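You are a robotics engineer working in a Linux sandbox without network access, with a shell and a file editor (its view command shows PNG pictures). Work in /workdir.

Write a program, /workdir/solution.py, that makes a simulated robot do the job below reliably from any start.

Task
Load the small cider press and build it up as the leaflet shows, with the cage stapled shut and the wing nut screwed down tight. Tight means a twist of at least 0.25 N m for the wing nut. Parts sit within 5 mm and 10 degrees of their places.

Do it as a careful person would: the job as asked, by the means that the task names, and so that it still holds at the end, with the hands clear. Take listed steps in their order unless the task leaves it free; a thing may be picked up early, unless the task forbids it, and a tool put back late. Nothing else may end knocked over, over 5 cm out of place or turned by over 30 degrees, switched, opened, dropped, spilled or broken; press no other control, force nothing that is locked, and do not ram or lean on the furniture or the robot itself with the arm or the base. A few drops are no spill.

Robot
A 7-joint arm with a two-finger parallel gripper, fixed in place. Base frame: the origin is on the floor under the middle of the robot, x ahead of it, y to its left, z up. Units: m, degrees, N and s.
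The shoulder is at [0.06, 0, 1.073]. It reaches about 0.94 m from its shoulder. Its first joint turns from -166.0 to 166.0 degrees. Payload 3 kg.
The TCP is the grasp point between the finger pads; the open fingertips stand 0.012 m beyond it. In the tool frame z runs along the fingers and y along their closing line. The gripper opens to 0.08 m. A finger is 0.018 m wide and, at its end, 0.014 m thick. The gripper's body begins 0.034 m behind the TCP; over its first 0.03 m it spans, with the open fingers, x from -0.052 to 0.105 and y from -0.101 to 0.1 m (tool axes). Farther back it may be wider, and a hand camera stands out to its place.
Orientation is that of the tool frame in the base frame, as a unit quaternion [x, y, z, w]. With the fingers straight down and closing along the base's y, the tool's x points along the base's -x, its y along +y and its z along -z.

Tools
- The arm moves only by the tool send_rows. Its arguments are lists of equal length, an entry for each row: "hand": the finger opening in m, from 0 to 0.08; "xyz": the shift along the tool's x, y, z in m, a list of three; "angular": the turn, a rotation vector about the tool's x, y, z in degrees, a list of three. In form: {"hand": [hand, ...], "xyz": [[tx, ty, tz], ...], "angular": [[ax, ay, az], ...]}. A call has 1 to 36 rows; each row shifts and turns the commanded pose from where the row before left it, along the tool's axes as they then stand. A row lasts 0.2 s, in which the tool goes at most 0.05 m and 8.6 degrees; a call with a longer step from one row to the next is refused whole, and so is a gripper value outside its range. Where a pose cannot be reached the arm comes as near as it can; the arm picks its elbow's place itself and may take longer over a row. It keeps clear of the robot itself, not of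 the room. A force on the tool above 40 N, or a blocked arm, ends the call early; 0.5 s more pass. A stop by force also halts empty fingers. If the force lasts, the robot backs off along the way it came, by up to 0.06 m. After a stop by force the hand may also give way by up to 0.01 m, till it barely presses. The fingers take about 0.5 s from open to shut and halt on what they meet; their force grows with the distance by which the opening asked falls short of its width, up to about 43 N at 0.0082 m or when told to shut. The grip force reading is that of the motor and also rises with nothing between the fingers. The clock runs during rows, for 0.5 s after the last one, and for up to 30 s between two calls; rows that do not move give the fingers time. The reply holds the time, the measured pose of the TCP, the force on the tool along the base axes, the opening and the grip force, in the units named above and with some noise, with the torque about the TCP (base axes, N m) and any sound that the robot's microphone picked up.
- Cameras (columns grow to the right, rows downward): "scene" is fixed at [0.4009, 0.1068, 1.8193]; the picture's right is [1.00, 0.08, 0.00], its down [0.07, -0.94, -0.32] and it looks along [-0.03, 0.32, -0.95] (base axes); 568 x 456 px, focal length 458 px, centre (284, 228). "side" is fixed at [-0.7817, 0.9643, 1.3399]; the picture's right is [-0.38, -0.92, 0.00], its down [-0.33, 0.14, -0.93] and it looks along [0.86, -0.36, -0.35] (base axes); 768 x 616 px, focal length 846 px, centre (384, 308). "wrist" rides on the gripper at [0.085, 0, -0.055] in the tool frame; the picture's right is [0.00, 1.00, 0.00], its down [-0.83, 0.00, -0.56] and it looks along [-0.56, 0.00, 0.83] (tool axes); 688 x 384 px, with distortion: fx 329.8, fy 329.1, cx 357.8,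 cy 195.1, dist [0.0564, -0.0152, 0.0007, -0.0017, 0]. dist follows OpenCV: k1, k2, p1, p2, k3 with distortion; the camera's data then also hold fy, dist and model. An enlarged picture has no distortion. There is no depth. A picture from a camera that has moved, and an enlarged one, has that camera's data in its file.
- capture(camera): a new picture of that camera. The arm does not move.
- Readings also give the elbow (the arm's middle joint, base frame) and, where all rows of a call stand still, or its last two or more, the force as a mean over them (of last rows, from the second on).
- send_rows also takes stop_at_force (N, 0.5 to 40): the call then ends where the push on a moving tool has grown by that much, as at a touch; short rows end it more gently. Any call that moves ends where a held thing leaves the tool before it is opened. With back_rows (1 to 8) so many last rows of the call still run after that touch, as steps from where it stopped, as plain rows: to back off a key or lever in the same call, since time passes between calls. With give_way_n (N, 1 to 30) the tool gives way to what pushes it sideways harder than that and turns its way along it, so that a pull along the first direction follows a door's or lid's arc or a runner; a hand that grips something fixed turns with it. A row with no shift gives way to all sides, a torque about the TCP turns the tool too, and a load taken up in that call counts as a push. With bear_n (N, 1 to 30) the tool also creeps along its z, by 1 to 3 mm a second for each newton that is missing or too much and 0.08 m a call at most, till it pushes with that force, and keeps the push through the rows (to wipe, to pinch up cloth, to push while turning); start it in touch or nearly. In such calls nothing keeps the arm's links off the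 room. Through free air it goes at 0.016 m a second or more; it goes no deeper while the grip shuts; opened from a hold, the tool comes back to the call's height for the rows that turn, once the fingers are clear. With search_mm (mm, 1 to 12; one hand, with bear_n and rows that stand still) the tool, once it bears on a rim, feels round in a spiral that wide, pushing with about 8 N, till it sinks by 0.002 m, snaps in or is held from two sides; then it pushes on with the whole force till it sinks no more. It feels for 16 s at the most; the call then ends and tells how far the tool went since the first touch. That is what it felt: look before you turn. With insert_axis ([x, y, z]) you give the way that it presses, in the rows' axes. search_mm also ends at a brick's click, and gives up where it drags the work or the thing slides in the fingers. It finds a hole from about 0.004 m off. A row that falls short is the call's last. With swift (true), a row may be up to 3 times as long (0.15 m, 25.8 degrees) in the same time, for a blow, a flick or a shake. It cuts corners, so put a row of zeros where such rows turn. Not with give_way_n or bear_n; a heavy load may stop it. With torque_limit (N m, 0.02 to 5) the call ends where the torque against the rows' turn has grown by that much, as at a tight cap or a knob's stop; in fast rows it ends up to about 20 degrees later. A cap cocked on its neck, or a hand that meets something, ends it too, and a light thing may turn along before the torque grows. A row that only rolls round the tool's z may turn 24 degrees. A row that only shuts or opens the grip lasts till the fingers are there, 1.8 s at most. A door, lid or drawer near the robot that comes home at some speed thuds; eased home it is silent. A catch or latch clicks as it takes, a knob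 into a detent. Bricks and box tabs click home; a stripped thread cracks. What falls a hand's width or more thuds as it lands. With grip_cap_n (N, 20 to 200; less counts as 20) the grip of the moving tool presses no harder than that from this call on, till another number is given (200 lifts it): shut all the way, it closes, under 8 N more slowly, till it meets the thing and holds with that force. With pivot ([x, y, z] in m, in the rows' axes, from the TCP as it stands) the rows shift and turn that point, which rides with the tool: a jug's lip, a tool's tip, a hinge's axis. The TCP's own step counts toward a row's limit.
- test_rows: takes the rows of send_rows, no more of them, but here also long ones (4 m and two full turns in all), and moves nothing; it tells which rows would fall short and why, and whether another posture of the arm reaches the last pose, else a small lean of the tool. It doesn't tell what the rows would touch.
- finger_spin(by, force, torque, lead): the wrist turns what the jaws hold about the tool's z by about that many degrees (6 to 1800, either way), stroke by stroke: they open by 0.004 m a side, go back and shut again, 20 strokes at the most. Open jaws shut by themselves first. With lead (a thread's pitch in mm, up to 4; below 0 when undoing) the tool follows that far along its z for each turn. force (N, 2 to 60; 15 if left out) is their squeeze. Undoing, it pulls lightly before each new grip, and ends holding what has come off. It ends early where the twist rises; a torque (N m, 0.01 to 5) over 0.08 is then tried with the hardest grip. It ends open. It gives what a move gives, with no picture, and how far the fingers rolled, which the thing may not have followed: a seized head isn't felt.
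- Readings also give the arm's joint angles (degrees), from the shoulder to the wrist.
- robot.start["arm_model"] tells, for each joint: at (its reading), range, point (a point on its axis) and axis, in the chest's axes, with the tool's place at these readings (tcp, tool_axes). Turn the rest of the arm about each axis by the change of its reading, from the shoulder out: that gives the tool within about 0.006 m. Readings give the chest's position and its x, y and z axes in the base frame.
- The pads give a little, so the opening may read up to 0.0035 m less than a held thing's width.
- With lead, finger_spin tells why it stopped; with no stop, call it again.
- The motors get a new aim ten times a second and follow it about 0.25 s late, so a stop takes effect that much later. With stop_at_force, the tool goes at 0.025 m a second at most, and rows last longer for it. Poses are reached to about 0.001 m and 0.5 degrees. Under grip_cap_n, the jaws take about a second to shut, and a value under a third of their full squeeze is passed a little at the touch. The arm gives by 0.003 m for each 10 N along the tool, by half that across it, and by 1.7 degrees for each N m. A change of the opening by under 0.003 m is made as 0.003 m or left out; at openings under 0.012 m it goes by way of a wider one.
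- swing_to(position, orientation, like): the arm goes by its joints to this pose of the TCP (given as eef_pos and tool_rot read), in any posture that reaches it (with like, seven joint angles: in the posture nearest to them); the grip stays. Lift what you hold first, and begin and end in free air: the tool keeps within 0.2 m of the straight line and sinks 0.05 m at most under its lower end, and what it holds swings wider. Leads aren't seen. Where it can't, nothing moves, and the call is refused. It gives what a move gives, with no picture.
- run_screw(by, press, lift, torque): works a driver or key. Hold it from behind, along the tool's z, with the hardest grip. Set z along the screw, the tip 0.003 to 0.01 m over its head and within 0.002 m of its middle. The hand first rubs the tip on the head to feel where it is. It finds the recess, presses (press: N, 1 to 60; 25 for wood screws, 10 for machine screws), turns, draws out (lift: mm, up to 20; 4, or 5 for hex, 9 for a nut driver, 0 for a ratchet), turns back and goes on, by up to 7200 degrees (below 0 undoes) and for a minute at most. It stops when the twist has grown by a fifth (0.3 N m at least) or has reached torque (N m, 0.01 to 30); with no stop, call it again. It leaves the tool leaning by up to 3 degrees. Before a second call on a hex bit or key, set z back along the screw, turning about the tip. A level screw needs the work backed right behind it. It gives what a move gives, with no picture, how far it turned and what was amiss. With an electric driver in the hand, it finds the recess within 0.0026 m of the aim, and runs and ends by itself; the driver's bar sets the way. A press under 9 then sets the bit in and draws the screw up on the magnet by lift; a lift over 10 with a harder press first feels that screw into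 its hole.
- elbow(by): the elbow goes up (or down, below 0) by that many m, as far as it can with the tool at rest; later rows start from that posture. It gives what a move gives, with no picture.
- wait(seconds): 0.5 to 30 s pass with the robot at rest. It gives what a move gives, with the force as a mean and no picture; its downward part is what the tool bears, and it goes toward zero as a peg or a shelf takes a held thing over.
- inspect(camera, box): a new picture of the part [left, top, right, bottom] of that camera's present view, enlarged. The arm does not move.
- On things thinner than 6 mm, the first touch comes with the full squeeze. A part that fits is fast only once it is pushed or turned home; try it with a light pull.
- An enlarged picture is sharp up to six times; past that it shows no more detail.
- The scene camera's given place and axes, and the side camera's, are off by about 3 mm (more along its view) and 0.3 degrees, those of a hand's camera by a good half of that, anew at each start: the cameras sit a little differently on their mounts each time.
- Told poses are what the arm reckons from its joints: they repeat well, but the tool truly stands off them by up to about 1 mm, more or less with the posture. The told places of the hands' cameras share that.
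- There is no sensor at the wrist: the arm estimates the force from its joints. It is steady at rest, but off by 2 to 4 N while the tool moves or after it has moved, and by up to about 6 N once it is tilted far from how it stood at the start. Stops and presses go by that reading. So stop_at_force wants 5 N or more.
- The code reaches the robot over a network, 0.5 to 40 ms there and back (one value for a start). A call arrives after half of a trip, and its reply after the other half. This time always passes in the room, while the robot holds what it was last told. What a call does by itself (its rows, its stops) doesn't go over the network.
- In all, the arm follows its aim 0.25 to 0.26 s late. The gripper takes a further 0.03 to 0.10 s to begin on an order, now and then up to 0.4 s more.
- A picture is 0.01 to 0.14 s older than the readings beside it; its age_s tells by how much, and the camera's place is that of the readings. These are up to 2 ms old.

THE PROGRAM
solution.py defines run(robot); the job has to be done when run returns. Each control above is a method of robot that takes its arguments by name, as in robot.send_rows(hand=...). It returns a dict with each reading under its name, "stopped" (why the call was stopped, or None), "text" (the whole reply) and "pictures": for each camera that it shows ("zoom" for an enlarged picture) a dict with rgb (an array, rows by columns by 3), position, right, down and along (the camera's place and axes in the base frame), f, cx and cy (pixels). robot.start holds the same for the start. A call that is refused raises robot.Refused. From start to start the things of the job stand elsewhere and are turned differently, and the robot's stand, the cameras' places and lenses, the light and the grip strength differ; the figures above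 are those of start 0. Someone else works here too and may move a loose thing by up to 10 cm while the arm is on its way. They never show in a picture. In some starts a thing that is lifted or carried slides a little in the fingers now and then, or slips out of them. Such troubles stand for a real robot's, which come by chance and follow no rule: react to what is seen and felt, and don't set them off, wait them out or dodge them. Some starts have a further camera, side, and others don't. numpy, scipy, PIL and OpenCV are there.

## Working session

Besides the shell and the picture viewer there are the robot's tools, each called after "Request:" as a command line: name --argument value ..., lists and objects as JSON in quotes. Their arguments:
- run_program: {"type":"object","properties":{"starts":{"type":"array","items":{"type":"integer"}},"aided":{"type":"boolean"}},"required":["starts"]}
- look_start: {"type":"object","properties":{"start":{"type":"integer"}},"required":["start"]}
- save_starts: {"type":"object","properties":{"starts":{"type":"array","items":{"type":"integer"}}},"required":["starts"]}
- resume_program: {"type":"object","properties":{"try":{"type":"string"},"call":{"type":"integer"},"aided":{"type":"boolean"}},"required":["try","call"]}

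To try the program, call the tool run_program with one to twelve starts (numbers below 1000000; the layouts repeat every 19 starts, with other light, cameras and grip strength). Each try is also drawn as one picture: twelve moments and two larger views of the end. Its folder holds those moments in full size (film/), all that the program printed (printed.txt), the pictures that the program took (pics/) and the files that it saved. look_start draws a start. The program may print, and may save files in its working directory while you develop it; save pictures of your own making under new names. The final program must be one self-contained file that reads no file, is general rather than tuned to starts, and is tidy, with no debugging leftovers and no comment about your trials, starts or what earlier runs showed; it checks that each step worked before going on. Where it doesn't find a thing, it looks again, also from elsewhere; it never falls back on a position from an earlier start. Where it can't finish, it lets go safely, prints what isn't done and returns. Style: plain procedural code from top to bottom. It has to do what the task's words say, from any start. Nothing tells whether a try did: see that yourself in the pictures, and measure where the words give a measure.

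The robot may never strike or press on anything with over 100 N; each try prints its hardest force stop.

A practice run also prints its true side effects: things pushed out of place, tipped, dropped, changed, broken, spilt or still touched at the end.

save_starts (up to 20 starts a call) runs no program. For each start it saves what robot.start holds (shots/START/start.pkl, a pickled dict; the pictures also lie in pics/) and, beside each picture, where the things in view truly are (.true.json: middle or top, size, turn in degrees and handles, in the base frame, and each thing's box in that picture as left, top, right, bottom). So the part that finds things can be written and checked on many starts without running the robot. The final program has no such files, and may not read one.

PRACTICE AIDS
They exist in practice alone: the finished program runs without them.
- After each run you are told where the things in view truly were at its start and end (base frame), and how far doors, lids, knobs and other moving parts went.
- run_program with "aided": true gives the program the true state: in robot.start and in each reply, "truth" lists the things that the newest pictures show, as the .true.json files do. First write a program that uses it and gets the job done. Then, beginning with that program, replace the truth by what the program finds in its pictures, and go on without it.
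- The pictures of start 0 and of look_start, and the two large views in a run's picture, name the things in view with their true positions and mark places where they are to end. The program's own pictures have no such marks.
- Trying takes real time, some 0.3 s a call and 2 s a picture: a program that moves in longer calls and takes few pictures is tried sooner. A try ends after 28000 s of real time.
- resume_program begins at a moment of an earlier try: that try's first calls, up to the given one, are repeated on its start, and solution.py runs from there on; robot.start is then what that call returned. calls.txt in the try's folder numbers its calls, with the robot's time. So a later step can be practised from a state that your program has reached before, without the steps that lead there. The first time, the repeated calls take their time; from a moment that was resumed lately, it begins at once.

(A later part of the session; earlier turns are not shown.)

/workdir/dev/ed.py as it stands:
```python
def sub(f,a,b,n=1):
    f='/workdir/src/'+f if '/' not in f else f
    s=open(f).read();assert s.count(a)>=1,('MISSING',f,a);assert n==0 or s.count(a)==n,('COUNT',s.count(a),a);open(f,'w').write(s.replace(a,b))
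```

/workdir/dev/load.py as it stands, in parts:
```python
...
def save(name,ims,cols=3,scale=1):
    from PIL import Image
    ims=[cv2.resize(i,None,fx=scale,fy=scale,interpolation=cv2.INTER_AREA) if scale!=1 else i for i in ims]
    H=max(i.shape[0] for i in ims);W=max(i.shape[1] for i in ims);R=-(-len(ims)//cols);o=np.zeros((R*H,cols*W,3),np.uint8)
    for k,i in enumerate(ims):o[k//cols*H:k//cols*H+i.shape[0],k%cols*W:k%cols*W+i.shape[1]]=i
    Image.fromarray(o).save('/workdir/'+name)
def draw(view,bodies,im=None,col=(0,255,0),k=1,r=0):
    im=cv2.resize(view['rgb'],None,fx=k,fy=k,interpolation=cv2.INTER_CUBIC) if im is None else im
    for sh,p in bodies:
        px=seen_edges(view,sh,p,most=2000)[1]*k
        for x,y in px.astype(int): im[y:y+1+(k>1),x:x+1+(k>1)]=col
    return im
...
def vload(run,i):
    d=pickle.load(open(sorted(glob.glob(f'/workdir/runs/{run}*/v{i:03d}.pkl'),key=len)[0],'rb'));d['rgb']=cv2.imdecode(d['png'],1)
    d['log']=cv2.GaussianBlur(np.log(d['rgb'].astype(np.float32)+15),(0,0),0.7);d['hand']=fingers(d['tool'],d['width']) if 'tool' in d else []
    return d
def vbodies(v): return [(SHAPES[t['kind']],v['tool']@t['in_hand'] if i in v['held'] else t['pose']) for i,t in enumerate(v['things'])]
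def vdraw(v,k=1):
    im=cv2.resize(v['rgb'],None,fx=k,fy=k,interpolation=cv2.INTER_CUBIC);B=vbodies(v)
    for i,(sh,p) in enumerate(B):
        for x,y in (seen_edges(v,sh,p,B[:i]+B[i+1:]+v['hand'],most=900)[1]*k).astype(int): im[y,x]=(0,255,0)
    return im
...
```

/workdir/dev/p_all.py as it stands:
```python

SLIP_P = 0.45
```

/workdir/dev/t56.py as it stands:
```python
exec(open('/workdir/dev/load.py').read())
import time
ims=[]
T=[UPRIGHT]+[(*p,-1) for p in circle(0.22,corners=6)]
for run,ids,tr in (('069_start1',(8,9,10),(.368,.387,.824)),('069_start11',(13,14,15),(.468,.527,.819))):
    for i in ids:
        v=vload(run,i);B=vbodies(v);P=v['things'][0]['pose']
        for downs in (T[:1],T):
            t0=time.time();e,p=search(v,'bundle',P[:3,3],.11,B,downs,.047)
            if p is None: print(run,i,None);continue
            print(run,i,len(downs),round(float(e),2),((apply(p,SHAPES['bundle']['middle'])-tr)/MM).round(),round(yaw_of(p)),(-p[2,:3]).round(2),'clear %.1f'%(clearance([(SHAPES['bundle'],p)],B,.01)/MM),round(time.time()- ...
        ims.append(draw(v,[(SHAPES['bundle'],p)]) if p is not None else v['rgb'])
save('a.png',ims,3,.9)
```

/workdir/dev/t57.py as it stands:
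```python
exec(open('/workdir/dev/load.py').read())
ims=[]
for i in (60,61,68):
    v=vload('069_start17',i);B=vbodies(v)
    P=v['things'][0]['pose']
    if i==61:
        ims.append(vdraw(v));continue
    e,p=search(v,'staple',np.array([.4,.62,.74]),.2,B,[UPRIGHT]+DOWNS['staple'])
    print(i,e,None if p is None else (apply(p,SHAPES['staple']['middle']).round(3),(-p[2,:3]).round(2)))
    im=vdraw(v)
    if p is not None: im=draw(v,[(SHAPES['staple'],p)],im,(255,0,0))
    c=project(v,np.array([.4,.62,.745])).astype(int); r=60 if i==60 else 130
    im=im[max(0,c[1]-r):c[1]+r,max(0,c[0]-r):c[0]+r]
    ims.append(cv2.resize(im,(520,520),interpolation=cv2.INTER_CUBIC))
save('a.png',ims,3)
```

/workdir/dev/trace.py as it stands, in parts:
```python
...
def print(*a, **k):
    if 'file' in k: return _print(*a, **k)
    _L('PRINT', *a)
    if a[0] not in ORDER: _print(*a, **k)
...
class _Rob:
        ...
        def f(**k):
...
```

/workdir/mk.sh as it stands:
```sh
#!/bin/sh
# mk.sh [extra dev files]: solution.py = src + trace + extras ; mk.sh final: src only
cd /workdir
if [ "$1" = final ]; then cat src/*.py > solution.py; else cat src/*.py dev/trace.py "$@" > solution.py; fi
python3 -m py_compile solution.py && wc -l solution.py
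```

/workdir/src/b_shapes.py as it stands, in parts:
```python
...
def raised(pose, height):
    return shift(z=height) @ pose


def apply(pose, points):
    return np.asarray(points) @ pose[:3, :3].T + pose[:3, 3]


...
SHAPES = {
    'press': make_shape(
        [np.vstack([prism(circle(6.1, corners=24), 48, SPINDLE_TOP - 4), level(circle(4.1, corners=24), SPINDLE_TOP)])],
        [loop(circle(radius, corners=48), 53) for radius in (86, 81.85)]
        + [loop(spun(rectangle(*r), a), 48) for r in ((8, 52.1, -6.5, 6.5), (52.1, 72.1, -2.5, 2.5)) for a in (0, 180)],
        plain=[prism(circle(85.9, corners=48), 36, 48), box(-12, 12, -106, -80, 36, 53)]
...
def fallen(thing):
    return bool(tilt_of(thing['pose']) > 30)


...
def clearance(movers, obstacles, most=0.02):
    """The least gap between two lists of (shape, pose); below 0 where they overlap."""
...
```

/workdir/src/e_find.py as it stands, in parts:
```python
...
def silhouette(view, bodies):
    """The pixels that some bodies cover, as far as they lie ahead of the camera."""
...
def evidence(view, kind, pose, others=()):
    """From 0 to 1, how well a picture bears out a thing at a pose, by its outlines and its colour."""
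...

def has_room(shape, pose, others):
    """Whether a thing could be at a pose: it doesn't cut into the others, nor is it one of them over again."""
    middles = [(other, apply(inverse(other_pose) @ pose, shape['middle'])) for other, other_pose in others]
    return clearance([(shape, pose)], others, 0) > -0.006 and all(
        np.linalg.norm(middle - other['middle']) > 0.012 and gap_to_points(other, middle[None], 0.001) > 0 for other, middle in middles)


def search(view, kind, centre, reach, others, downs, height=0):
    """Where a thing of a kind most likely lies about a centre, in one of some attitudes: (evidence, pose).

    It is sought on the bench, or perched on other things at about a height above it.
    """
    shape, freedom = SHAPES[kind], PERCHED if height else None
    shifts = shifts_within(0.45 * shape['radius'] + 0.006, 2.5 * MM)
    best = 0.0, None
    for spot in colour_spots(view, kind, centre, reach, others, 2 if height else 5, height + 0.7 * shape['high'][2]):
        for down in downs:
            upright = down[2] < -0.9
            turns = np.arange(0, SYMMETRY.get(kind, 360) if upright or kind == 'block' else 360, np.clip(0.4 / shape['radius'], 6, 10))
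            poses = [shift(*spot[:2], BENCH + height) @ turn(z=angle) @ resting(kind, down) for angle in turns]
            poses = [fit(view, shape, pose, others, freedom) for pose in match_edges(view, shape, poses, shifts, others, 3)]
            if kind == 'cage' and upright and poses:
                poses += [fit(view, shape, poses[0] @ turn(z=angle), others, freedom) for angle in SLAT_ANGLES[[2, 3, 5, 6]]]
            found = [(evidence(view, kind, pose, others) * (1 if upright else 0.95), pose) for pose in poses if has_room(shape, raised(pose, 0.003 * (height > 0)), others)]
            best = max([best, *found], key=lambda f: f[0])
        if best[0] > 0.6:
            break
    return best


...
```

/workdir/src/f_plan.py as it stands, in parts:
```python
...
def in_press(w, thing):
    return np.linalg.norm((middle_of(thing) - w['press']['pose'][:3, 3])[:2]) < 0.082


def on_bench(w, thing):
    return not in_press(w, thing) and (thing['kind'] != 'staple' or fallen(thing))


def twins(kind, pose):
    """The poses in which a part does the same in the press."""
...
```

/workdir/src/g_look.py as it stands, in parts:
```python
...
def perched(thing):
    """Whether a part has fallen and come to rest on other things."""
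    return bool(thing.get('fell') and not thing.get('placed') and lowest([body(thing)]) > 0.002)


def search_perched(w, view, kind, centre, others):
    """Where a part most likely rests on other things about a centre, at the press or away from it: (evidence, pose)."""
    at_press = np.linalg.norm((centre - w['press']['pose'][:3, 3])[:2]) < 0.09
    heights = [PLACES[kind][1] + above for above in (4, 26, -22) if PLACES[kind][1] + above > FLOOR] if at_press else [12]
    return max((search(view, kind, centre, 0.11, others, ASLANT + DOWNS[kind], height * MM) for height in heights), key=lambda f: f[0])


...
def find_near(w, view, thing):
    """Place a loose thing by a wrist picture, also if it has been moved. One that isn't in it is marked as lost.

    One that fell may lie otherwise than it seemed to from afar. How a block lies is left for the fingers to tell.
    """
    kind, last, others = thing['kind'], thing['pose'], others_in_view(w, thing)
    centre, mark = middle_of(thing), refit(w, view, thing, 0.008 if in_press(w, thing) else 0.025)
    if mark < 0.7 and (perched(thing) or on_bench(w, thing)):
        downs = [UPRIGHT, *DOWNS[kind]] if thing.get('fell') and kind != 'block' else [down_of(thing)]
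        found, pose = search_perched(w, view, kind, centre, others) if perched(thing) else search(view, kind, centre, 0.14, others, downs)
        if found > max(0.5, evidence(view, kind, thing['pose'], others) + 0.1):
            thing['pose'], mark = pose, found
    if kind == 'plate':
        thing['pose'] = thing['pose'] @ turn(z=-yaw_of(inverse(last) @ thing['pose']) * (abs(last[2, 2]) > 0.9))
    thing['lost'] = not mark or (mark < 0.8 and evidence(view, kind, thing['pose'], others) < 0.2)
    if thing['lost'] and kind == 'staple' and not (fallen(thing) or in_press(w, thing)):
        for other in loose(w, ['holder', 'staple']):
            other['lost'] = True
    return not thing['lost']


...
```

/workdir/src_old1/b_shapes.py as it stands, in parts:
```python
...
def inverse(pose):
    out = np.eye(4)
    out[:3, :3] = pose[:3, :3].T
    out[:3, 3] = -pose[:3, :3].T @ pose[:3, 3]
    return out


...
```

View /workdir/a.png

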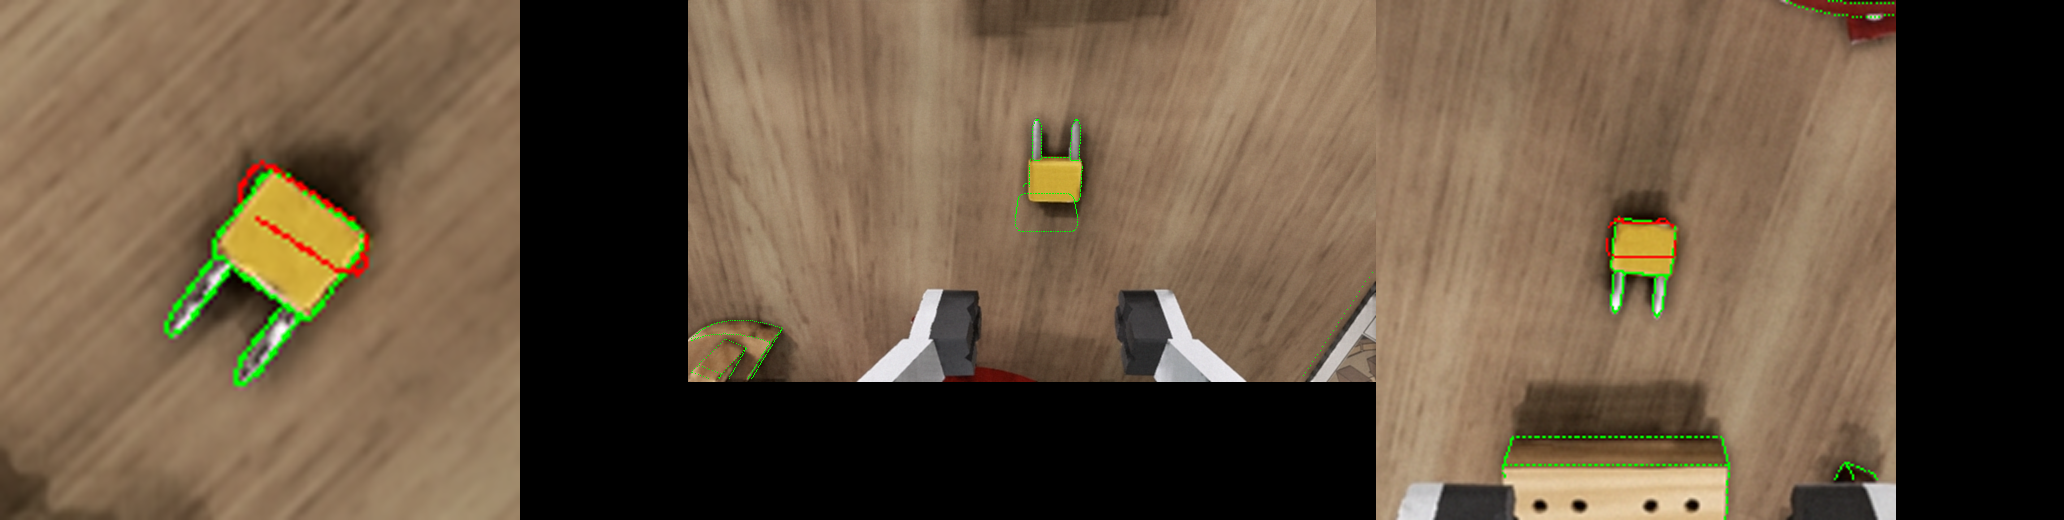

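```bash
cd /workdir && cp -r src src_old8 && python3 - <<'E'
import sys; sys.path.insert(0,'dev')
from ed import sub
sub('e_find.py','''def has_room(shape, pose, others):
    """Whether a thing could be at a pose: it doesn't cut into the others, nor is it one of them over again."""
    middles = [(other, apply(inverse(other_pose) @ pose, shape['middle'])) for other, other_pose in others]
    return clearance([(shape, pose)], others, 0) > -0.006 and all(
''','''def has_room(view, shape, pose, others):
    """Whether a thing could be at a pose: it doesn't cut into the others, nor is it one of them over again."""
    middles = [(other, apply(inverse(other_pose) @ pose, shape['middle'])) for other, other_pose in others]
    shared = silhouette(view, [other for other in others if other[0] is shape])[silhouette(view, [(shape, pose)])]
    return clearance([(shape, pose)], others, 0) > -0.006 and shared.sum() < 0.55 * len(shared) and all(
''')
sub('e_find.py','''            found = [(evidence(view, kind, pose, others) * (1 if upright else 0.95), pose) for pose in poses if has_room(shape, raised(pose, 0.003 * (height > 0)), others)]
            best = max([best, *found], key=lambda f: f[0])
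''','''            poses = [pose for pose in poses if has_room(view, shape, raised(pose, 0.003 * (height > 0)), others)]
            best = max([best, *[(evidence(view, kind, pose, others) * (1 if upright else 0.95), pose) for pose in poses]], key=lambda f: f[0])
''')
sub('g_look.py','''    if mark < 0.7 and (perched(thing) or on_bench(w, thing)):
''','''    if mark < 0.75 and (perched(thing) or on_bench(w, thing) or (thing.get('fell') and not in_press(w, thing))):
''')
E
grep -n "has_room" src/*.py dev/t5[0-9].py; export OMP_NUM_THREADS=1 OPENBLAS_NUM_THREADS=1; python3 dev/t57.py; python3 dev/t56.py
```

```text
src/e_find.py:126:def has_room(view, shape, pose, others):
src/e_find.py:150:            poses = [pose for pose in poses if has_room(view, shape, raised(pose, 0.003 * (height > 0)), others)]
60 0.41255975 (array([0.389, 0.606, 0.754]), array([ 0.,  1., -0.]))
68 0.09416512 (array([0.41 , 0.593, 0.754]), array([ 0.,  1., -0.]))
069_start1 8 1 0.01 [-70. -30.  -2.] 141 [ 0.03 -0.02 -1.  ] clear 3.6 0.7
069_start1 8 7 0.61 [-9.  6.  5.] 118 [-0.06 -0.18 -0.98] clear 2.4 4.1
069_start1 9 1 0.82 [ 1. -1. -1.] 139 [-0.03 -0.17 -0.99] clear -1.8 0.5
069_start1 9 7 0.9 [-1. -0. -1.] 140 [-0.1  -0.25 -0.96] clear -3.8 3.6
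069_start1 10 1 0.03 [ 30. -68.  -8.] 12 [-0.02 -0.   -1.  ] clear -3.0 1.2
069_start1 10 7 0.73 [-5.  2.  5.] 139 [ 0.09 -0.22 -0.97] clear -2.2 9.0
069_start11 13 1 0.92 [ 0.  4. -3.] -28 [-0.08  0.11 -0.99] clear -5.7 0.6
069_start11 13 7 0.92 [ 0.  4. -3.] -28 [-0.09  0.11 -0.99] clear -5.8 3.7
069_start11 14 None
069_start11 14 None
069_start11 15 1 0.26 [ 58. -31.   4.] 136 [-0.   -0.03 -1.  ] clear -1.0 1.1
069_start11 15 7 0.96 [ 0.  2. -3.] -29 [-0.08  0.16 -0.98] clear -6.0 7.6
```

```bash
cd /workdir && python3 - <<'E'
import sys; sys.path.insert(0,'dev')
from ed import sub
sub('g_look.py','''    if mark < 0.75 and (perched(thing) or on_bench(w, thing) or (thing.get('fell') and not in_press(w, thing))):
''','''    if mark < (0.8 if thing.get('fell') else 0.7) and (perched(thing) or on_bench(w, thing)):
''')
sub('f_plan.py','''(thing['kind'] != 'staple' or fallen(thing))


def twins''','''(thing['kind'] != 'staple' or fallen(thing) or bool(thing.get('fell')))


def twins''')
E
cat > dev/t58.py <<'E'
exec(open('/workdir/dev/load.py').read())
import time
ims=[]
for i in (57,58,59):
    v=vload('069_start17',i);B=vbodies(v)
    w=dict(press=v['things'][0]);t0=time.time()
    e,p=search_perched(w,v,'staple',np.array([.6,.34,.74]),B)
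    print(i,e,None if p is None else (apply(p,SHAPES['staple']['middle']).round(3),(-p[2,:3]).round(2)),time.time()-t0)
    im=vdraw(v)
    if p is not None: im=draw(v,[(SHAPES['staple'],p)],im,(255,0,0))
    ims.append(im)
save('a.png',ims,3)
E
export OMP_NUM_THREADS=1 OPENBLAS_NUM_THREADS=1; python3 dev/t58.py; python3 dev/t45.py $(cd runs; ls -d 056_start* 052_start* | head -20)
```

```text
57 0.8597213556913252 (array([0.538, 0.323, 0.771]), array([ 1.  ,  0.06, -0.  ])) 1.156944751739502
58 0.8168889076263742 (array([0.541, 0.323, 0.769]), array([ 0.98, -0.02, -0.22])) 1.1471097469329834
59 0.77117246 (array([0.539, 0.325, 0.769]), array([ 1.  , -0.02, -0.01])) 1.2768969535827637
75 15 []
76 15 []
77 15 []
78 15 []
79 15 []
80 15 []
81 15 []
82 15 []
83 15 []
84 15 []
85 15 []
86 15 [('block', 0.41)]
89 15 []
91 15 []
92 15 []
```

View /workdir/a.png

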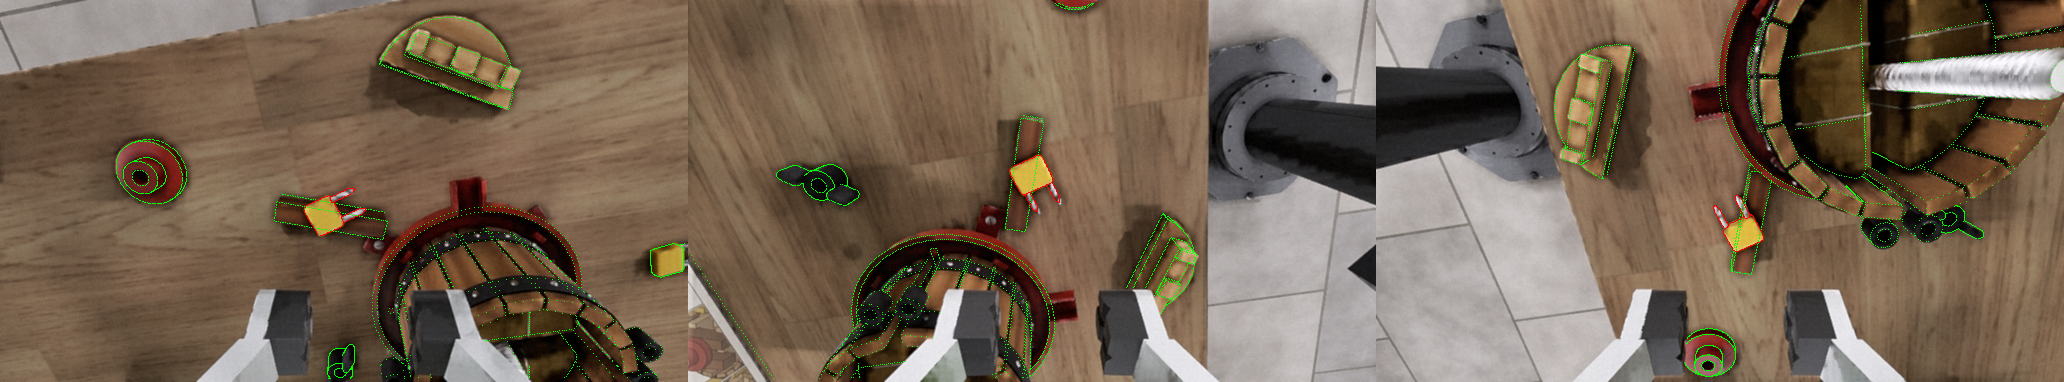

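```bash
cd /workdir && ./mk.sh dev/p_all.py dev/x_slip.py
```

```text
2285 solution.py
```

Request:
run_program --starts '[1,11,17,5]'

```text
start 1: the program ran to its end; ended at 1954 s after 862 calls; force stops 0; side effects: tp board1 on the floor; picture: runs/070_start1/film.png
truly, at the start (base frame, m): pulp bundle middle [0.225, 0.404, 0.771], turned -103.0 degrees; cage half middle [0.422, 0.578, 0.786], turned -115.0 degrees; cage staple middle [0.242, 0.671, 0.767], turned -34.0 degrees; half-moon board middle [0.19, 0.557, 0.758], turned 147.0 degrees; press block middle [0.024, 0.582, 0.75], turned -25.0 degrees; pulp bundle middle [0.622, 0.013, 0.771], turned 94.0 degrees; cage half middle [0.638, 0.357, 0.786], turned 105.0 degrees; cage staple middle [0.274, 0.717, 0.767], turned -34.0 degrees; half-moon board middle [0.383, 0.268, 0.758], turned 79.0 degrees; press block middle [0.818, 0.196, 0.75], turned 74.0 degrees; pressure plate middle [0.438, 0.121, 0.75], turned 20.0 degrees; wing nut middle [0.546, 0.167, 0.755], turned 75.0 degrees
truly, at the end (base frame, m): pulp bundle middle [0.445, 0.446, 0.815], turned -45.0 degrees; cage half middle [0.398, 0.401, 0.832], turned 136.0 degrees; cage staple middle [0.366, 0.476, 0.877], turned -47.0 degrees; half-moon board middle [0.566, 0.329, 0.759], turned -170.0 degrees; press block middle [0.024, 0.582, 0.75], turned -25.0 degrees; pulp bundle middle [0.4, 0.407, 0.815], turned 135.0 degrees; cage half middle [0.447, 0.449, 0.83], turned -44.0 degrees; cage staple middle [0.476, 0.371, 0.877], turned -47.0 degrees; half-moon board middle [-0.168, 0.31, 0.018], turned -87.0 degrees; press block middle [0.818, 0.196, 0.75], turned 74.0 degrees; pressure plate middle [0.438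, 0.121, 0.75], turned 20.0 degrees; wing nut middle [0.546, 0.167, 0.755], turned 75.0 degrees; staple block middle [0.258, 0.694, 0.753], turned -34.0 degrees
Not done: not found: board. Still to be fitted: board, block, plate, nut.

start 11: the program ran to its end; ended at 371 s after 227 calls; force stops 0; side effects: none; picture: runs/070_start11/film.png
truly, at the start (base frame, m): pulp bundle middle [0.228, 0.522, 0.771], turned 34.0 degrees; cage half middle [0.36, 0.704, 0.786], turned 137.0 degrees; cage staple middle [0.191, 0.753, 0.767], turned -23.0 degrees; half-moon board middle [0.314, 0.385, 0.758], turned 1.0 degrees; press block middle [0.155, 0.607, 0.75], turned -121.0 degrees; pulp bundle middle [0.626, 0.075, 0.771], turned 147.0 degrees; cage half middle [0.66, 0.435, 0.786], turned 47.0 degrees; cage staple middle [0.213, 0.804, 0.767], turned -23.0 degrees; half-moon board middle [0.536, 0.579, 0.758], turned -77.0 degrees; press block middle [0.511, 0.371, 0.75], turned -172.0 degrees; pressure plate middle [0.772, 0.13, 0.75], turned -50.0 degrees; wing nut middle [0.484, 0.246, 0.755], turned -39.0 degrees
truly, at the end (base frame, m): pulp bundle middle [0.447, 0.516, 0.815], turned -45.0 degrees; cage half middle [0.401, 0.471, 0.83], turned 135.0 degrees; cage staple middle [0.499, 0.6, 0.745], turned -89.0 degrees; half-moon board middle [0.314, 0.385, 0.758], turned 1.0 degrees; press block middle [0.155, 0.607, 0.75], turned -121.0 degrees; pulp bundle middle [0.404, 0.474, 0.815], turned 135.0 degrees; cage half middle [0.45, 0.519, 0.83], turned -45.0 degrees; cage staple middle [0.372, 0.548, 0.871], turned -47.0 degrees; half-moon board middle [0.54, 0.583, 0.758], turned -87.0 degrees; press block middle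 [0.511, 0.371, 0.75], turned -172.0 degrees; pressure plate middle [0.772, 0.13, 0.75], turned -50.0 degrees; wing nut middle [0.484, 0.246, 0.755], turned -39.0 degrees; leaflet middle [0.695, 0.719, 0.873], turned -45.0 degrees; staple block middle [0.202, 0.778, 0.753], turned -23.0 degrees
Not done: no staple can be reached. Still to be fitted: staple, board, block, plate, nut.

start 17: the program ran to its end; ended at 400 s after 182 calls; force stops 0; side effects: none; picture: runs/070_start17/film.png
truly, at the start (base frame, m): pulp bundle middle [0.339, 0.514, 0.771], turned -75.0 degrees; cage half middle [0.508, 0.628, 0.786], turned 79.0 degrees; cage staple middle [0.286, 0.661, 0.767], turned -28.0 degrees; half-moon board middle [0.157, 0.747, 0.758], turned 71.0 degrees; press block middle [0.212, 0.609, 0.75], turned 37.0 degrees; pulp bundle middle [0.691, 0.255, 0.771], turned -50.0 degrees; cage half middle [0.897, 0.277, 0.786], turned 36.0 degrees; cage staple middle [0.312, 0.711, 0.767], turned -28.0 degrees; half-moon board middle [0.415, 0.353, 0.758], turned 144.0 degrees; press block middle [0.544, 0.326, 0.75], turned 30.0 degrees; pressure plate middle [0.61, 0.177, 0.75], turned -103.0 degrees; wing nut middle [0.687, 0.431, 0.755], turned 9.0 degrees
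truly, at the end (base frame, m): pulp bundle middle [0.554, 0.482, 0.815], turned -45.0 degrees; cage half middle [0.508, 0.628, 0.786], turned 79.0 degrees; cage staple middle [0.286, 0.661, 0.767], turned -28.0 degrees; half-moon board middle [0.157, 0.747, 0.758], turned 71.0 degrees; press block middle [0.212, 0.609, 0.75], turned 37.0 degrees; pulp bundle middle [0.651, 0.551, 0.763], turned -86.0 degrees; cage half middle [0.897, 0.277, 0.786], turned 36.0 degrees; cage staple middle [0.312, 0.711, 0.767], turned -28.0 degrees; half-moon board middle [0.415, 0.353, 0.758], turned 144.0 degrees; press block middle [0.544, 0.326, 0.75], turned 30.0 degrees; pressure plate middle [0.61, 0.177, 0.75], turned -103.0 degrees; wing nut middle [0.691, 0.426, 0.755], turned 44.0 degrees; leaflet middle [0.765, 0.713, 0.873], turned -42.0 degrees
Not done: no bundle can be reached. Still to be fitted: bundle, cage, staple, board, block, plate, nut.

start 5: the program ran to its end; ended at 329 s after 223 calls; force stops 0; side effects: tp pulp0 on the floor; picture: runs/070_start5/film.png
truly, at the start (base frame, m): pulp bundle middle [0.146, 0.365, 0.771], turned 172.0 degrees; cage half middle [0.075, 0.587, 0.786], turned 30.0 degrees; cage staple middle [-0.133, 0.478, 0.767], turned 2.0 degrees; half-moon board middle [0.252, 0.677, 0.758], turned 32.0 degrees; press block middle [0.021, 0.447, 0.75], turned -140.0 degrees; pulp bundle middle [0.61, 0.338, 0.771], turned 4.0 degrees; cage half middle [0.421, 0.592, 0.786], turned 17.0 degrees; cage staple middle [-0.135, 0.534, 0.767], turned 2.0 degrees; half-moon board middle [0.479, 0.479, 0.758], turned 164.0 degrees; press block middle [0.408, 0.359, 0.75], turned 18.0 degrees; pressure plate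 middle [0.676, 0.618, 0.75], turned 118.0 degrees; wing nut middle [0.608, 0.471, 0.755], turned -45.0 degrees
truly, at the end (base frame, m): pulp bundle middle [0.708, -0.352, 0.023], turned -173.0 degrees; cage half middle [0.075, 0.587, 0.786], turned 30.0 degrees; cage staple middle [-0.133, 0.478, 0.767], turned 2.0 degrees; half-moon board middle [0.252, 0.677, 0.758], turned 32.0 degrees; press block middle [0.021, 0.447, 0.75], turned -140.0 degrees; pulp bundle middle [0.251, 0.531, 0.815], turned 2.0 degrees; cage half middle [0.421, 0.592, 0.786], turned 17.0 degrees; cage staple middle [-0.135, 0.534, 0.767], turned 2.0 degrees; half-moon board middle [0.479, 0.479, 0.758], turned 164.0 degrees; press block middle [0.408, 0.359, 0.75], turned 18.0 degrees; pressure plate middle [0.676, 0.618, 0.75], turned 118.0 degrees; wing nut middle [0.608, 0.471, 0.755], turned -45.0 degrees; staple block middle [-0.134, 0.506, 0.753], turned 2.0 degrees
Not done: not found: bundle. Still to be fitted: bundle, cage, staple, board, block, plate, nut.
```

```bash
cd /workdir && for s in 11 17 5; do echo "=== $s"; uniq runs/070_start$s/log.txt | grep -v "   \. " | grep -v "refit .* 0 \[" | grep -v "found v.* \[\]" | grep -E "LAB|==|found|PRINT|!|slide|lower|fail" | tail -32 | cut -c1-200; done
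```

```text
=== 11
[141 268s] == bench [0.62 0.26]
[150 285s] == pick cage [0.596, 0.28, 0.786] at [ 0. 61. 86.] lean 45 skew (0, 0) cost 1.9 aside [0. 0. 0.] t 240.4
[175 333s] PRINT cage True [ 0.4  0.5 -0. ] -0.3
[175 333s] == pick staple [0.19, 0.752, 0.767] at [ 0.  0. 16.] lean 0 skew (0, 0) cost 0.0 aside [0. 0. 0.] t 281.0
[188 356s] LAB drop staple row 13 of 25 from press 132 height 136
[189 357s]   ! send_rows {} ['heard: thud']
[190 358s] travel failed [ 53.6  46.3  -2.7  71.4   2.5  62.3 -95. ] [ -74.  -138.7   -5. ] [  0.2   0.7 -10.6]
[190 358s] lower False calls 3
[191 358s] == look round ['staple'] t 305.2
[196 364s] found v41 [('staple', [0.499, 0.6, 0.745], -25, None)]
[196 366s] == pick staple [0.212, 0.804, 0.768] at [ 0.  0. 22.] lean 52 skew (0, 0) cost 5.1 aside [0. 0. 0.] t 311.3
[208 391s] LAB drop staple row 13 of 15 from press 74 height 171
[210 393s] travel failed [  69.2   19.2  -11.4  118.  -135.9   11.5  -32. ] [10.8  0.6 -9.8] [0.1 0.3 0.3]
[210 393s] lower False calls 3
[211 394s] == look round ['staple'] t 337.0
[214 399s] PRINT staple True [-1.4 -1.3  0. ] -1.6
[214 399s] found v45 [('staple', [0.373, 0.549, 0.87], 133, np.True_)]
[214 400s] == slide staple [0.499, 0.6, 0.745] t 343.2
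[214 402s] slide None
[214 402s] == look round ['staple'] t 343.2
[219 410s] found v46 [('staple', [0.499, 0.6, 0.745], -46, None)]
[219 411s] == slide staple [0.499, 0.6, 0.745] t 352.8
[219 413s] slide None
[219 413s] == look round ['staple'] t 352.8
[222 418s] found v47 [('staple', [0.499, 0.6, 0.745], 3, None)]
[222 419s] == slide staple [0.499, 0.6, 0.745] t 358.4
[222 422s] slide None
[222 422s] == look round ['staple'] t 358.4
[225 427s] found v48 [('staple', [0.499, 0.6, 0.745], -38, None)]
[225 428s] == slide staple [0.499, 0.6, 0.745] t 364.2
[225 431s] slide None
[225 431s] PRINT Not done: no staple can be reached. Still to be fitted: staple, board, block, plate, nut.
=== 17
[103 191s] lower False calls 3
[104 192s] == look round ['bundle'] t 163.8
[110 208s] found v21 [('bundle', [0.526, 0.515, 0.763], -124, None)]
[110 212s] == slide bundle [0.656, 0.519, 0.763] t 176.7
[110 216s] slide (array([ 0., 46.,  0.]), False, 'tilt', 17)
[120 236s] == look round ['bundle'] t 204.6
[126 250s] found v22 [('bundle', [0.651, 0.543, 0.763], -176, None)]
[126 252s] == slide bundle [0.651, 0.543, 0.763] t 212.8
[126 253s] slide (array([ 33., -57.,   0.]), True, 'tilt', 40)
[129 265s]   ! send_rows {'stop_at_force': 10} ['stopped in row 13: the force on the tool changed by as much as was asked']
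[132 267s] == look round ['bundle'] t 236.1
[139 297s] found v24 [('bundle', [0.651, 0.551, 0.763], 94, None)]
[139 300s] == slide bundle [0.651, 0.551, 0.763] t 255.8
[139 305s] slide None
[139 305s] == look round ['bundle', 'bundle'] t 255.8
[142 331s] PRINT bundle False [-1.5 20.1 -0. ] -2.6
[142 331s] found v25 [('bundle', [0.566, 0.497, 0.815], -47, np.False_)]
[150 367s] found v27 [('bundle', [0.651, 0.551, 0.763], 94, None)]
[150 368s] == pick bundle [0.566, 0.497, 0.815] at [19. 30. 56.] lean -24 skew (0, 0) cost 2.5 aside [0. 0. 0.] t 305.3
[166 396s]   ! send_rows {'stop_at_force': 8} ['stopped in row 5: the force on the tool changed by as much as was asked']
[170 400s] PRINT bundle True [-0.2  2.1 -0. ] -0.4
[170 401s] == slide bundle [0.651, 0.551, 0.763] t 335.9
[170 406s] slide None
[170 406s] == look round ['bundle'] t 335.9
[175 435s] found v34 [('bundle', [0.651, 0.552, 0.763], 94, None)]
[175 436s] == slide bundle [0.651, 0.552, 0.763] t 357.2
[175 440s] slide None
[175 440s] == look round ['bundle'] t 357.2
[180 472s] found v36 [('bundle', [0.651, 0.552, 0.763], 94, None)]
[180 473s] == slide bundle [0.651, 0.552, 0.763] t 385.6
[180 477s] slide None
[180 477s] PRINT Not done: no bundle can be reached. Still to be fitted: bundle, cage, staple, board, block, plate, nut.
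=== 5
[26 51s] == pick bundle [0.611, 0.338, 0.771] at [19. 30. 56.] lean 17 skew (0, 0) cost 1.6 aside [0. 0. 0.] t 33.6
[38 72s] LAB drop bundle row 1 of 24 from press 368 height 34
[40 73s] travel failed [37.1 41.  -5.  92.7 13.4 61.8 21.8] [-307.4 -177.2  -55.1] [ 1.3  0.4 -2.1]
[40 73s] lower False calls 3
[41 74s] == look round ['bundle'] t 56.8
[45 79s] found v8 [('bundle', [0.584, 0.351, 0.771], 3, None)]
[45 83s] == pick bundle [0.146, 0.365, 0.771] at [-19.  30.  56.] lean 17 skew (0, 0) cost 1.7 aside [0. 0. 0.] t 61.0
[49 94s] == pick bundle [0.198, 0.306, 0.771] at [-19.  30.  56.] lean 17 skew (0, 0) cost 1.7 aside [0. 0. 0.] t 70.5
[61 111s]   ! send_rows {} ['stopped in row 4: the held thing left the tool']
[61 111s] travel failed [ 47.7  -4.3  10.5 152.3  22.6  43.   42.7] [  38.1 -122.2  -16.2] [-1.1  0.   2.8]
[61 111s] lower False calls 1
[62 112s] == look round ['bundle'] t 87.5
[65 117s] found v13 [('bundle', [0.228, 0.355, 0.763], 153, None)]
[65 119s] == pick bundle [0.584, 0.351, 0.771] at [19. 30. 56.] lean -17 skew (0, 0) cost 1.8 aside [0. 0. 0.] t 90.8
[82 156s]   ! send_rows {'stop_at_force': 8} ['stopped in row 5: the force on the tool changed by as much as was asked']
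[86 159s] PRINT bundle True [ 0.9  0.1 -0. ] 1.4
[86 160s] == pick bundle [0.228, 0.355, 0.763] at [-33.  33.  31.] lean 45 skew (0, 0) cost 1.1 aside [0. 0. 0.] t 124.3
[96 182s] == bench [0.58 0.29]
[101 200s]   ! send_rows {'stop_at_force': 7} ['stopped in row 5: the force on the tool changed by as much as was asked']
[106 207s] == look round ['bundle'] t 164.4
[110 214s] found v22 [('bundle', [0.552, 0.27, 0.771], 137, None)]
[110 216s] == pick bundle [0.552, 0.27, 0.771] at [-19.  30.  56.] lean -17 skew (0, 0) cost 1.8 aside [0. 0. 0.] t 170.0
[121 231s]   ! send_rows {} ['heard: thud', 'stopped in row 7: the held thing left the tool']
[122 232s] == look round ['bundle'] t 188.8
    require(not missing_kinds(w), f"not found: {', '.join(missing_kinds(w))}")
RuntimeError: not found: bundle
[221 370s] PRINT Not done: not found: bundle. Still to be fitted: bundle, cage, staple, board, block, plate, nut.
```

```bash
cd /workdir && for s in 1; do echo "=== $s"; uniq runs/070_start$s/log.txt | grep -v "   \. " | grep -v "refit .* 0 \[" | grep -v "found v.* \[\]" | grep -E "LAB|==|found|PRINT|!|slide|lower|fail" | cut -c1-180 | head -130; done
```

```text
=== 1
[26 60s] == pick bundle [0.62, 0.015, 0.771] at [19. 30. 56.] lean 17 skew (0, 0) cost 1.7 aside [0. 0. 0.] t 40.1
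[45 100s]   ! send_rows {'stop_at_force': 8} ['stopped in row 5: the force on the tool changed by as much as was asked']
[49 104s] PRINT bundle True [0.7 0.4 0. ] 0.7
[49 106s] == pick bundle [0.225, 0.404, 0.771] at [-19.  30.  56.] lean 17 skew (0, 0) cost 1.7 aside [0. 0. 0.] t 76.3
[56 117s] == pick bundle [0.287, 0.413, 0.771] at [19. 30. 56.] lean 24 skew (0, 0) cost 3.7 aside [0. 0. 0.] t 86.7
[73 156s]   ! send_rows {'stop_at_force': 8} ['stopped in row 5: the force on the tool changed by as much as was asked']
[74 159s]   ! send_rows {'stop_at_force': 15} ['stopped in row 5: the force on the tool changed by as much as was asked']
[77 164s]   ! send_rows {'stop_at_force': 10} ['stopped in row 5: the force on the tool changed by as much as was asked']
[81 169s]   ! send_rows {'stop_at_force': 10} ['stopped in row 4: the force on the tool changed by as much as was asked']
[85 174s]   ! send_rows {'stop_at_force': 10} ['stopped in row 4: the force on the tool changed by as much as was asked']
[92 185s] lower True calls 25
[96 189s] PRINT bundle True [0.6 3.4 0. ] 0.9
[96 190s] == pick cage [0.638, 0.358, 0.786] at [ 0. 61. 86.] lean 52 skew (0, 0) cost 0.8 aside [0. 0. 0.] t 139.3
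[107 205s] LAB drop cage row 2 of 22 from press 209 height 49
[109 207s] travel failed [ 20.5  26.6  -3.8 116.3  64.   63.6  41.9] [-127.1   77.3 -144.9] [-17.6   0.1  13.4]
[109 207s] lower False calls 3
[110 208s] == look round ['cage'] t 156.3
[113 216s] found v24 [('cage', [0.544, 0.289, 0.771], 104, None)]
[113 221s] == pick cage [0.42, 0.577, 0.786] at [ 0. 61. 86.] lean 0 skew (0, 0) cost 0.0 aside [0. 0. 0.] t 160.9
[124 239s] == bench [0.32 0.65]
[132 253s] == pick cage [0.349, 0.629, 0.786] at [ 0. 61. 86.] lean 52 skew (0, 0) cost 1.9 aside [0. 0. 0.] t 190.8
[149 286s]   ! send_rows {'stop_at_force': 8} ['stopped in row 4: the force on the tool changed by as much as was asked']
[154 291s] PRINT cage True [-0.5  1.1  0. ] -0.2
[154 293s] == pick cage [0.544, 0.289, 0.771] at [-60.  14.  52.] lean 0 skew (0, 0) cost 2.3 aside [0. 0. 0.] t 224.1
[166 323s] == bench [0.67 0.15]
[175 343s] == look round ['cage'] t 263.6
[178 351s] found v39 [('cage', [0.65, 0.138, 0.786], 74, None)]
[178 352s] == pick cage [0.65, 0.138, 0.786] at [ 0. 61. 86.] lean 45 skew (0, 0) cost 2.1 aside [0. 0. 0.] t 267.5
[195 392s]   ! send_rows {'stop_at_force': 8} ['stopped in row 4: the force on the tool changed by as much as was asked']
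[201 404s]   ! send_rows {'stop_at_force': 8} ['stopped in row 4: the force on the tool changed by as much as was asked']
[206 409s] PRINT cage True [ 1.  -0.1  0. ] 0.5
[206 410s] == pick staple [0.273, 0.715, 0.768] at [ 0.  0. 16.] lean 0 skew (0, 0) cost 0.0 aside [0. 0. 0.] t 310.9
[222 444s]   ! send_rows {'stop_at_force': 8} ['stopped in row 11: the force on the tool changed by as much as was asked']
[226 448s] PRINT staple True [-0.9  0.1  0. ] -0.6
[226 448s] == pick staple [0.242, 0.669, 0.768] at [ 0.  0. 16.] lean 9 skew (0, 0) cost 0.2 aside [0. 0. 0.] t 342.6
[242 478s]   ! send_rows {'stop_at_force': 8} ['stopped in row 11: the force on the tool changed by as much as was asked']
[246 482s] PRINT staple True [-1.1  1.1  0. ] -0.6
[246 485s] == pick board [0.19, 0.556, 0.758] at [19. 25. 32.] lean 17 skew (0, 0) cost 1.3 aside [0. 0. 0.] t 370.5
[260 506s] LAB drop board row 13 of 16 from press 66 height 169
[262 509s] travel failed [ 62.4   7.6  -5.2 130.9 -22.   46.4 -64. ] [ -9.7  16.2 -16.2] [ 0.4 -0.1 -1.3]
[262 509s] lower False calls 3
[263 509s] == look round ['board'] t 398.6
[268 528s] found v60 [('board', [0.233, 0.545, 0.758], -30, None)]
[268 531s] == pick board [0.383, 0.268, 0.758] at [-19.  25.  32.] lean 17 skew (0, 0) cost 2.9 aside [0. 0. 0.] t 413.9
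[285 563s] lower False calls 6
[285 565s] == bench [0.61 0.31]
[291 582s]   ! send_rows {'stop_at_force': 8} ['stopped in row 4: the force on the tool changed by as much as was asked']
[295 587s] == pick board [0.593, 0.278, 0.758] at [-19.  25.  32.] lean 17 skew (0, 0) cost 2.4 aside [0. 0. 0.] t 462.2
[313 616s]   ! send_rows {'stop_at_force': 8} ['stopped in row 5: the force on the tool changed by as much as was asked']
[319 632s]   ! send_rows {'stop_at_force': 8} ['stopped in row 3: the force on the tool changed by as much as was asked']
[322 638s] lower False calls 15
[322 639s] == bench [0.62 0.27]
[332 660s] == pick board [0.593, 0.245, 0.758] at [19. 25. 32.] lean 24 skew (0, 0) cost 2.2 aside [0. 0. 0.] t 510.0
[346 686s]   ! send_rows {'stop_at_force': 10} ['stopped in row 4: the force on the tool changed by as much as was asked']
[350 698s]   ! send_rows {'stop_at_force': 10} ['stopped in row 5: the force on the tool changed by as much as was asked']
[354 709s]   ! send_rows {'stop_at_force': 10} ['stopped in row 4: the force on the tool changed by as much as was asked']
[358 719s]   ! send_rows {'stop_at_force': 10} ['stopped in row 4: the force on the tool changed by as much as was asked']
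[362 731s]   ! send_rows {'stop_at_force': 10} ['stopped in row 4: the force on the tool changed by as much as was asked']
[366 743s]   ! send_rows {'stop_at_force': 10} ['stopped in row 4: the force on the tool changed by as much as was asked']
[367 746s] lower False calls 24
[367 748s] == bench [0.62 0.27]
[368 762s]   ! send_rows {} ['heard: thud', 'stopped in row 18: the held thing left the tool']
[368 762s] travel failed [ 30.    7.9   4.4 146.6 -58.8  34.6 -48.7] [-31.7 132.2 -86. ] [-0.2 -0.  -0. ]
[368 762s] lower False calls 1
[369 763s] == look round ['board'] t 558.4
[373 769s] found v86 [('board', [0.474, 0.255, 0.758], 128, None)]
[373 771s] == pick board [0.474, 0.255, 0.758] at [-19.  25.  32.] lean 24 skew (0, 0) cost 2.4 aside [0. 0. 0.] t 564.5
[385 799s]   ! send_rows {'stop_at_force': 10} ['stopped in row 4: the force on the tool changed by as much as was asked']
[389 810s]   ! send_rows {'stop_at_force': 10} ['stopped in row 6: the force on the tool changed by as much as was asked']
[393 820s]   ! send_rows {'stop_at_force': 10} ['stopped in row 5: the force on the tool changed by as much as was asked']
[397 832s]   ! send_rows {'stop_at_force': 10} ['stopped in row 6: the force on the tool changed by as much as was asked']
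[400 838s] lower False calls 18
[400 840s] == bench [0.62 0.27]
[406 866s]   ! send_rows {'stop_at_force': 8} ['stopped in row 4: the force on the tool changed by as much as was asked']
[410 872s] == pick board [0.593, 0.244, 0.758] at [19. 25. 32.] lean 17 skew (0, 0) cost 2.5 aside [0. 0. 0.] t 614.2
[425 898s]   ! send_rows {'stop_at_force': 10} ['stopped in row 4: the force on the tool changed by as much as was asked']
[429 908s]   ! send_rows {'stop_at_force': 10} ['stopped in row 5: the force on the tool changed by as much as was asked']
[433 917s]   ! send_rows {'stop_at_force': 10} ['stopped in row 5: the force on the tool changed by as much as was asked']
[437 925s]   ! send_rows {'stop_at_force': 10} ['stopped in row 5: the force on the tool changed by as much as was asked']
[441 933s]   ! send_rows {'stop_at_force': 10} ['stopped in row 4: the force on the tool changed by as much as was asked']
[445 944s]   ! send_rows {'stop_at_force': 10} ['stopped in row 5: the force on the tool changed by as much as was asked']
[446 947s] lower False calls 24
[446 949s] == bench [0.62 0.27]
[447 960s]   ! send_rows {} ['heard: thud', 'stopped in row 16: the held thing left the tool']
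[447 960s] travel failed [ 35.    4.8   3.6 147.1 -52.7  37.7 -51.2] [ -42.4  130.3 -113.2] [ 0.1  0.2 -0.1]
[447 960s] lower False calls 1
[448 961s] == look round ['board'] t 664.5
[452 967s] found v106 [('board', [0.462, 0.273, 0.758], 106, None)]
[452 971s] == pick board [0.462, 0.273, 0.758] at [-19.  25.  32.] lean -17 skew (0, 0) cost 3.2 aside [0. 0. 0.] t 670.4
[464 991s] LAB drop board row 2 of 15 from press 156 height 77
[466 993s] travel failed [  20.8    8.4    9.8  143.8   33.4   28.4 -108.2] [131.9  70.1  12.9] [ 7.1 -0.  25.1]
[466 993s] lower False calls 3
[467 993s] == look round ['board'] t 692.9
[471 1000s] found v110 [('board', [0.453, 0.271, 0.758], 113, None)]
[471 1003s] == pick board [0.453, 0.271, 0.758] at [-19.  25.  32.] lean -24 skew (0, 0) cost 3.2 aside [0. 0. 0.] t 698.0
[481 1022s]   ! send_rows {} ['stopped in row 6: the held thing left the tool']
[482 1022s] == look round ['board'] t 718.5
[486 1029s] found v113 [('board', [0.453, 0.269, 0.758], 113, None)]
[486 1032s] == pick board [0.453, 0.269, 0.758] at [-19.  25.  32.] lean -24 skew (0, 0) cost 3.2 aside [0. 0. 0.] t 724.2
[496 1052s] LAB drop board row 12 of 15 from press 69 height 168
[498 1056s]   ! send_rows {} ['heard: thud, thud']
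[498 1056s] travel failed [  18.7    8.2   22.8  133.    30.1   43.6 -114.3] [  3.1  13.  -11. ] [ 0.7 -0.2  1.6]
[498 1056s] lower False calls 3
[499 1057s] == look round ['board'] t 746.3
[526 1146s] found v121 [('board', [0.399, 0.605, 0.753], 27, None)]
[526 1148s] == pick board [0.233, 0.545, 0.758] at [-15.  30.   6.] lean 0 skew (0, 0) cost 3.6 aside [0. 0. 0.] t 812.5
[532 1169s] == look round ['board'] t 834.9
[565 1273s] found v127 [('board', [0.478, 0.645, 0.758], -109, None)]
[565 1276s] == pick board [0.478, 0.645, 0.758] at [ 0. 25. 32.] lean 0 skew (0, 0) cost 0.0 aside [ 9.98 -0.64  0.  ] t 911.1
[569 1291s] == look round ['board'] t 930.7
[602 1442s] found v133 [('board', [0.397, 0.605, 0.753], 27, None)]
[626 1685s] == pick board [0.385, 0.46, 0.894] at [-19.  25.  32.] lean -45 skew (0, 0) cost 3.9 aside [0. 0. 0.] t 1205.4
[638 1718s] LAB drop board row 9 of 21 from press 230 height 153
[639 1719s]   ! send_rows {} ['heard: thud']
[640 1720s] travel failed [  45.3   -1.9    4.2  145.8   52.5   61.  -139.8] [-93.1 140.4  66.4] [-13.5  -0.5 -13.6]
[640 1720s] lower False calls 3
[641 1720s] == look round ['board'] t 1256.0
[648 1729s] found v148 [('board', [0.201, 0.407, 0.758], 169, None)]
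[648 1733s] == pick board [0.201, 0.407, 0.758] at [19. 25. 32.] lean 24 skew (0, 0) cost 3.3 aside [0. 0. 0.] t 1264.4
[662 1760s]   ! send_rows {'stop_at_force': 8} ['stopped in row 5: the force on the tool changed by as much as was asked']
[670 1779s]   ! send_rows {'stop_at_force': 8} ['stopped in row 13: the force on the tool changed by as much as was asked']
[675 1789s] lower False calls 18
[675 1792s] == bench [0.62 0.27]
[684 1815s] == pick board [0.596, 0.244, 0.758] at [-19.  25.  32.] lean 17 skew (0, 0) cost 3.3 aside [0. 0. 0.] t 1324.0
[701 1843s]   ! send_rows {'stop_at_force': 8} ['stopped in row 6: the force on the tool changed by as much as was asked']
[710 1857s]   ! send_rows {'stop_at_force': 8} ['stopped in row 5: the force on the tool changed by as much as was asked']
[717 1868s]   ! send_rows {'stop_at_force': 8} ['stopped in row 5: the force on the tool changed by as much as was asked']
[722 1877s] lower False calls 26
[722 1879s] == bench [0.62 0.27]
[723 1888s]   ! send_rows {} ['heard: thud', 'stopped in row 19: the held thing left the tool']
```

```bash
cd /workdir && cat > dev/t59.py <<'E'
import glob,re
n=0;R=[]
for d in sorted(glob.glob('/workdir/runs/0[3-7]*_start*')):
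    try: L=open(d+'/log.txt').read().splitlines()
    except Exception: continue
    L=[l for i,l in enumerate(L) if i==0 or l!=L[i-1]]
    picks=0;last='';out=[];p0=0
    for i,l in enumerate(L):
        m=re.match(r'\[(\d+) ',l); c=int(m[1]) if m else 0
        if '== pick' in l: last=l.split('== pick ')[1].split(' ')[0];picks+=1;p0=c
        if 'left the tool' in l and '!' in l:
            nx=[x for x in L[i:i+3] if '  . ' in x and 'rows' in x]
            r=re.search(r'row (\d+): the held',l)
            z=re.search(r'(\d+) rows err \[(.*?)\] .* z ([\d.]+)',nx[0]) if nx else None
            out.append(f"{last}+{c-p0} row {r[1] if r else '?'}/{z[1] if z else '?'} z{z[3] if z else '?'}")
    if picks>8: n+=1
    if out: print(d[14:],picks,out)
print(n)
E
python3 dev/t59.py
```

```text
032_start24 4 ['cage+13 row 4/18 z190.8']
035_start39 13 ['nut+12 row 10/17 z229.7']
035_start49 15 ['block+12 row 6/25 z149.4']
035_start53 4 ['bundle+10 row 7/7 z88.8', 'bundle+11 row 5/24 z172.8']
035_start55 13 ['plate+14 row 3/17 z113.1', 'plate+12 row 12/17 z256.2']
044_start53 7 ['staple+13 row 27/28 z176.5', 'staple+10 row 7/29 z117.4']
044_start55 14 ['cage+12 row 9/26 z159.6']
049_start19 29 ['staple+12 row 11/14 z172.6', 'board+10 row 7/7 z64.4', 'board+14 row 13/13 z62.4']
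050_start58 27 ['cage+10 row 7/7 z119.0', 'cage+11 row 5/21 z151.3', 'cage+10 row 4/17 z103.2', 'board+10 row 17/35 z183.7', 'nut+12 row 9/17 z208.3']
050_start62 15 ['cage+13 row 7/14 z176.0']
051_start64 13 ['staple+10 row 7/7 z75.2']
051_start68 16 ['plate+13 row 5/24 z62.4']
052_start77 13 ['bundle+9 row 7/7 z88.6']
052_start78 17 ['bundle+16 row 4/36 z134.8', 'cage+9 row 7/7 z119.0']
052_start80 14 ['staple+14 row 19/24 z181.6']
052_start83 13 ['plate+14 row 14/23 z224.0']
052_start86 15 ['bundle+8 row 7/7 z88.5']
056_start89 15 ['staple+11 row 23/25 z177.9']
070_start1 26 ['board+36 row 18/26 z114.1', 'board+37 row 16/26 z133.6', 'board+10 row 6/7 z56.1', 'board+39 row 19/20 z85.8', 'board+11 row 4/18 z108.9']
070_start5 6 ['bundle+12 row 4/18 z155.3', 'bundle+11 row 7/7 z88.9']
67
```

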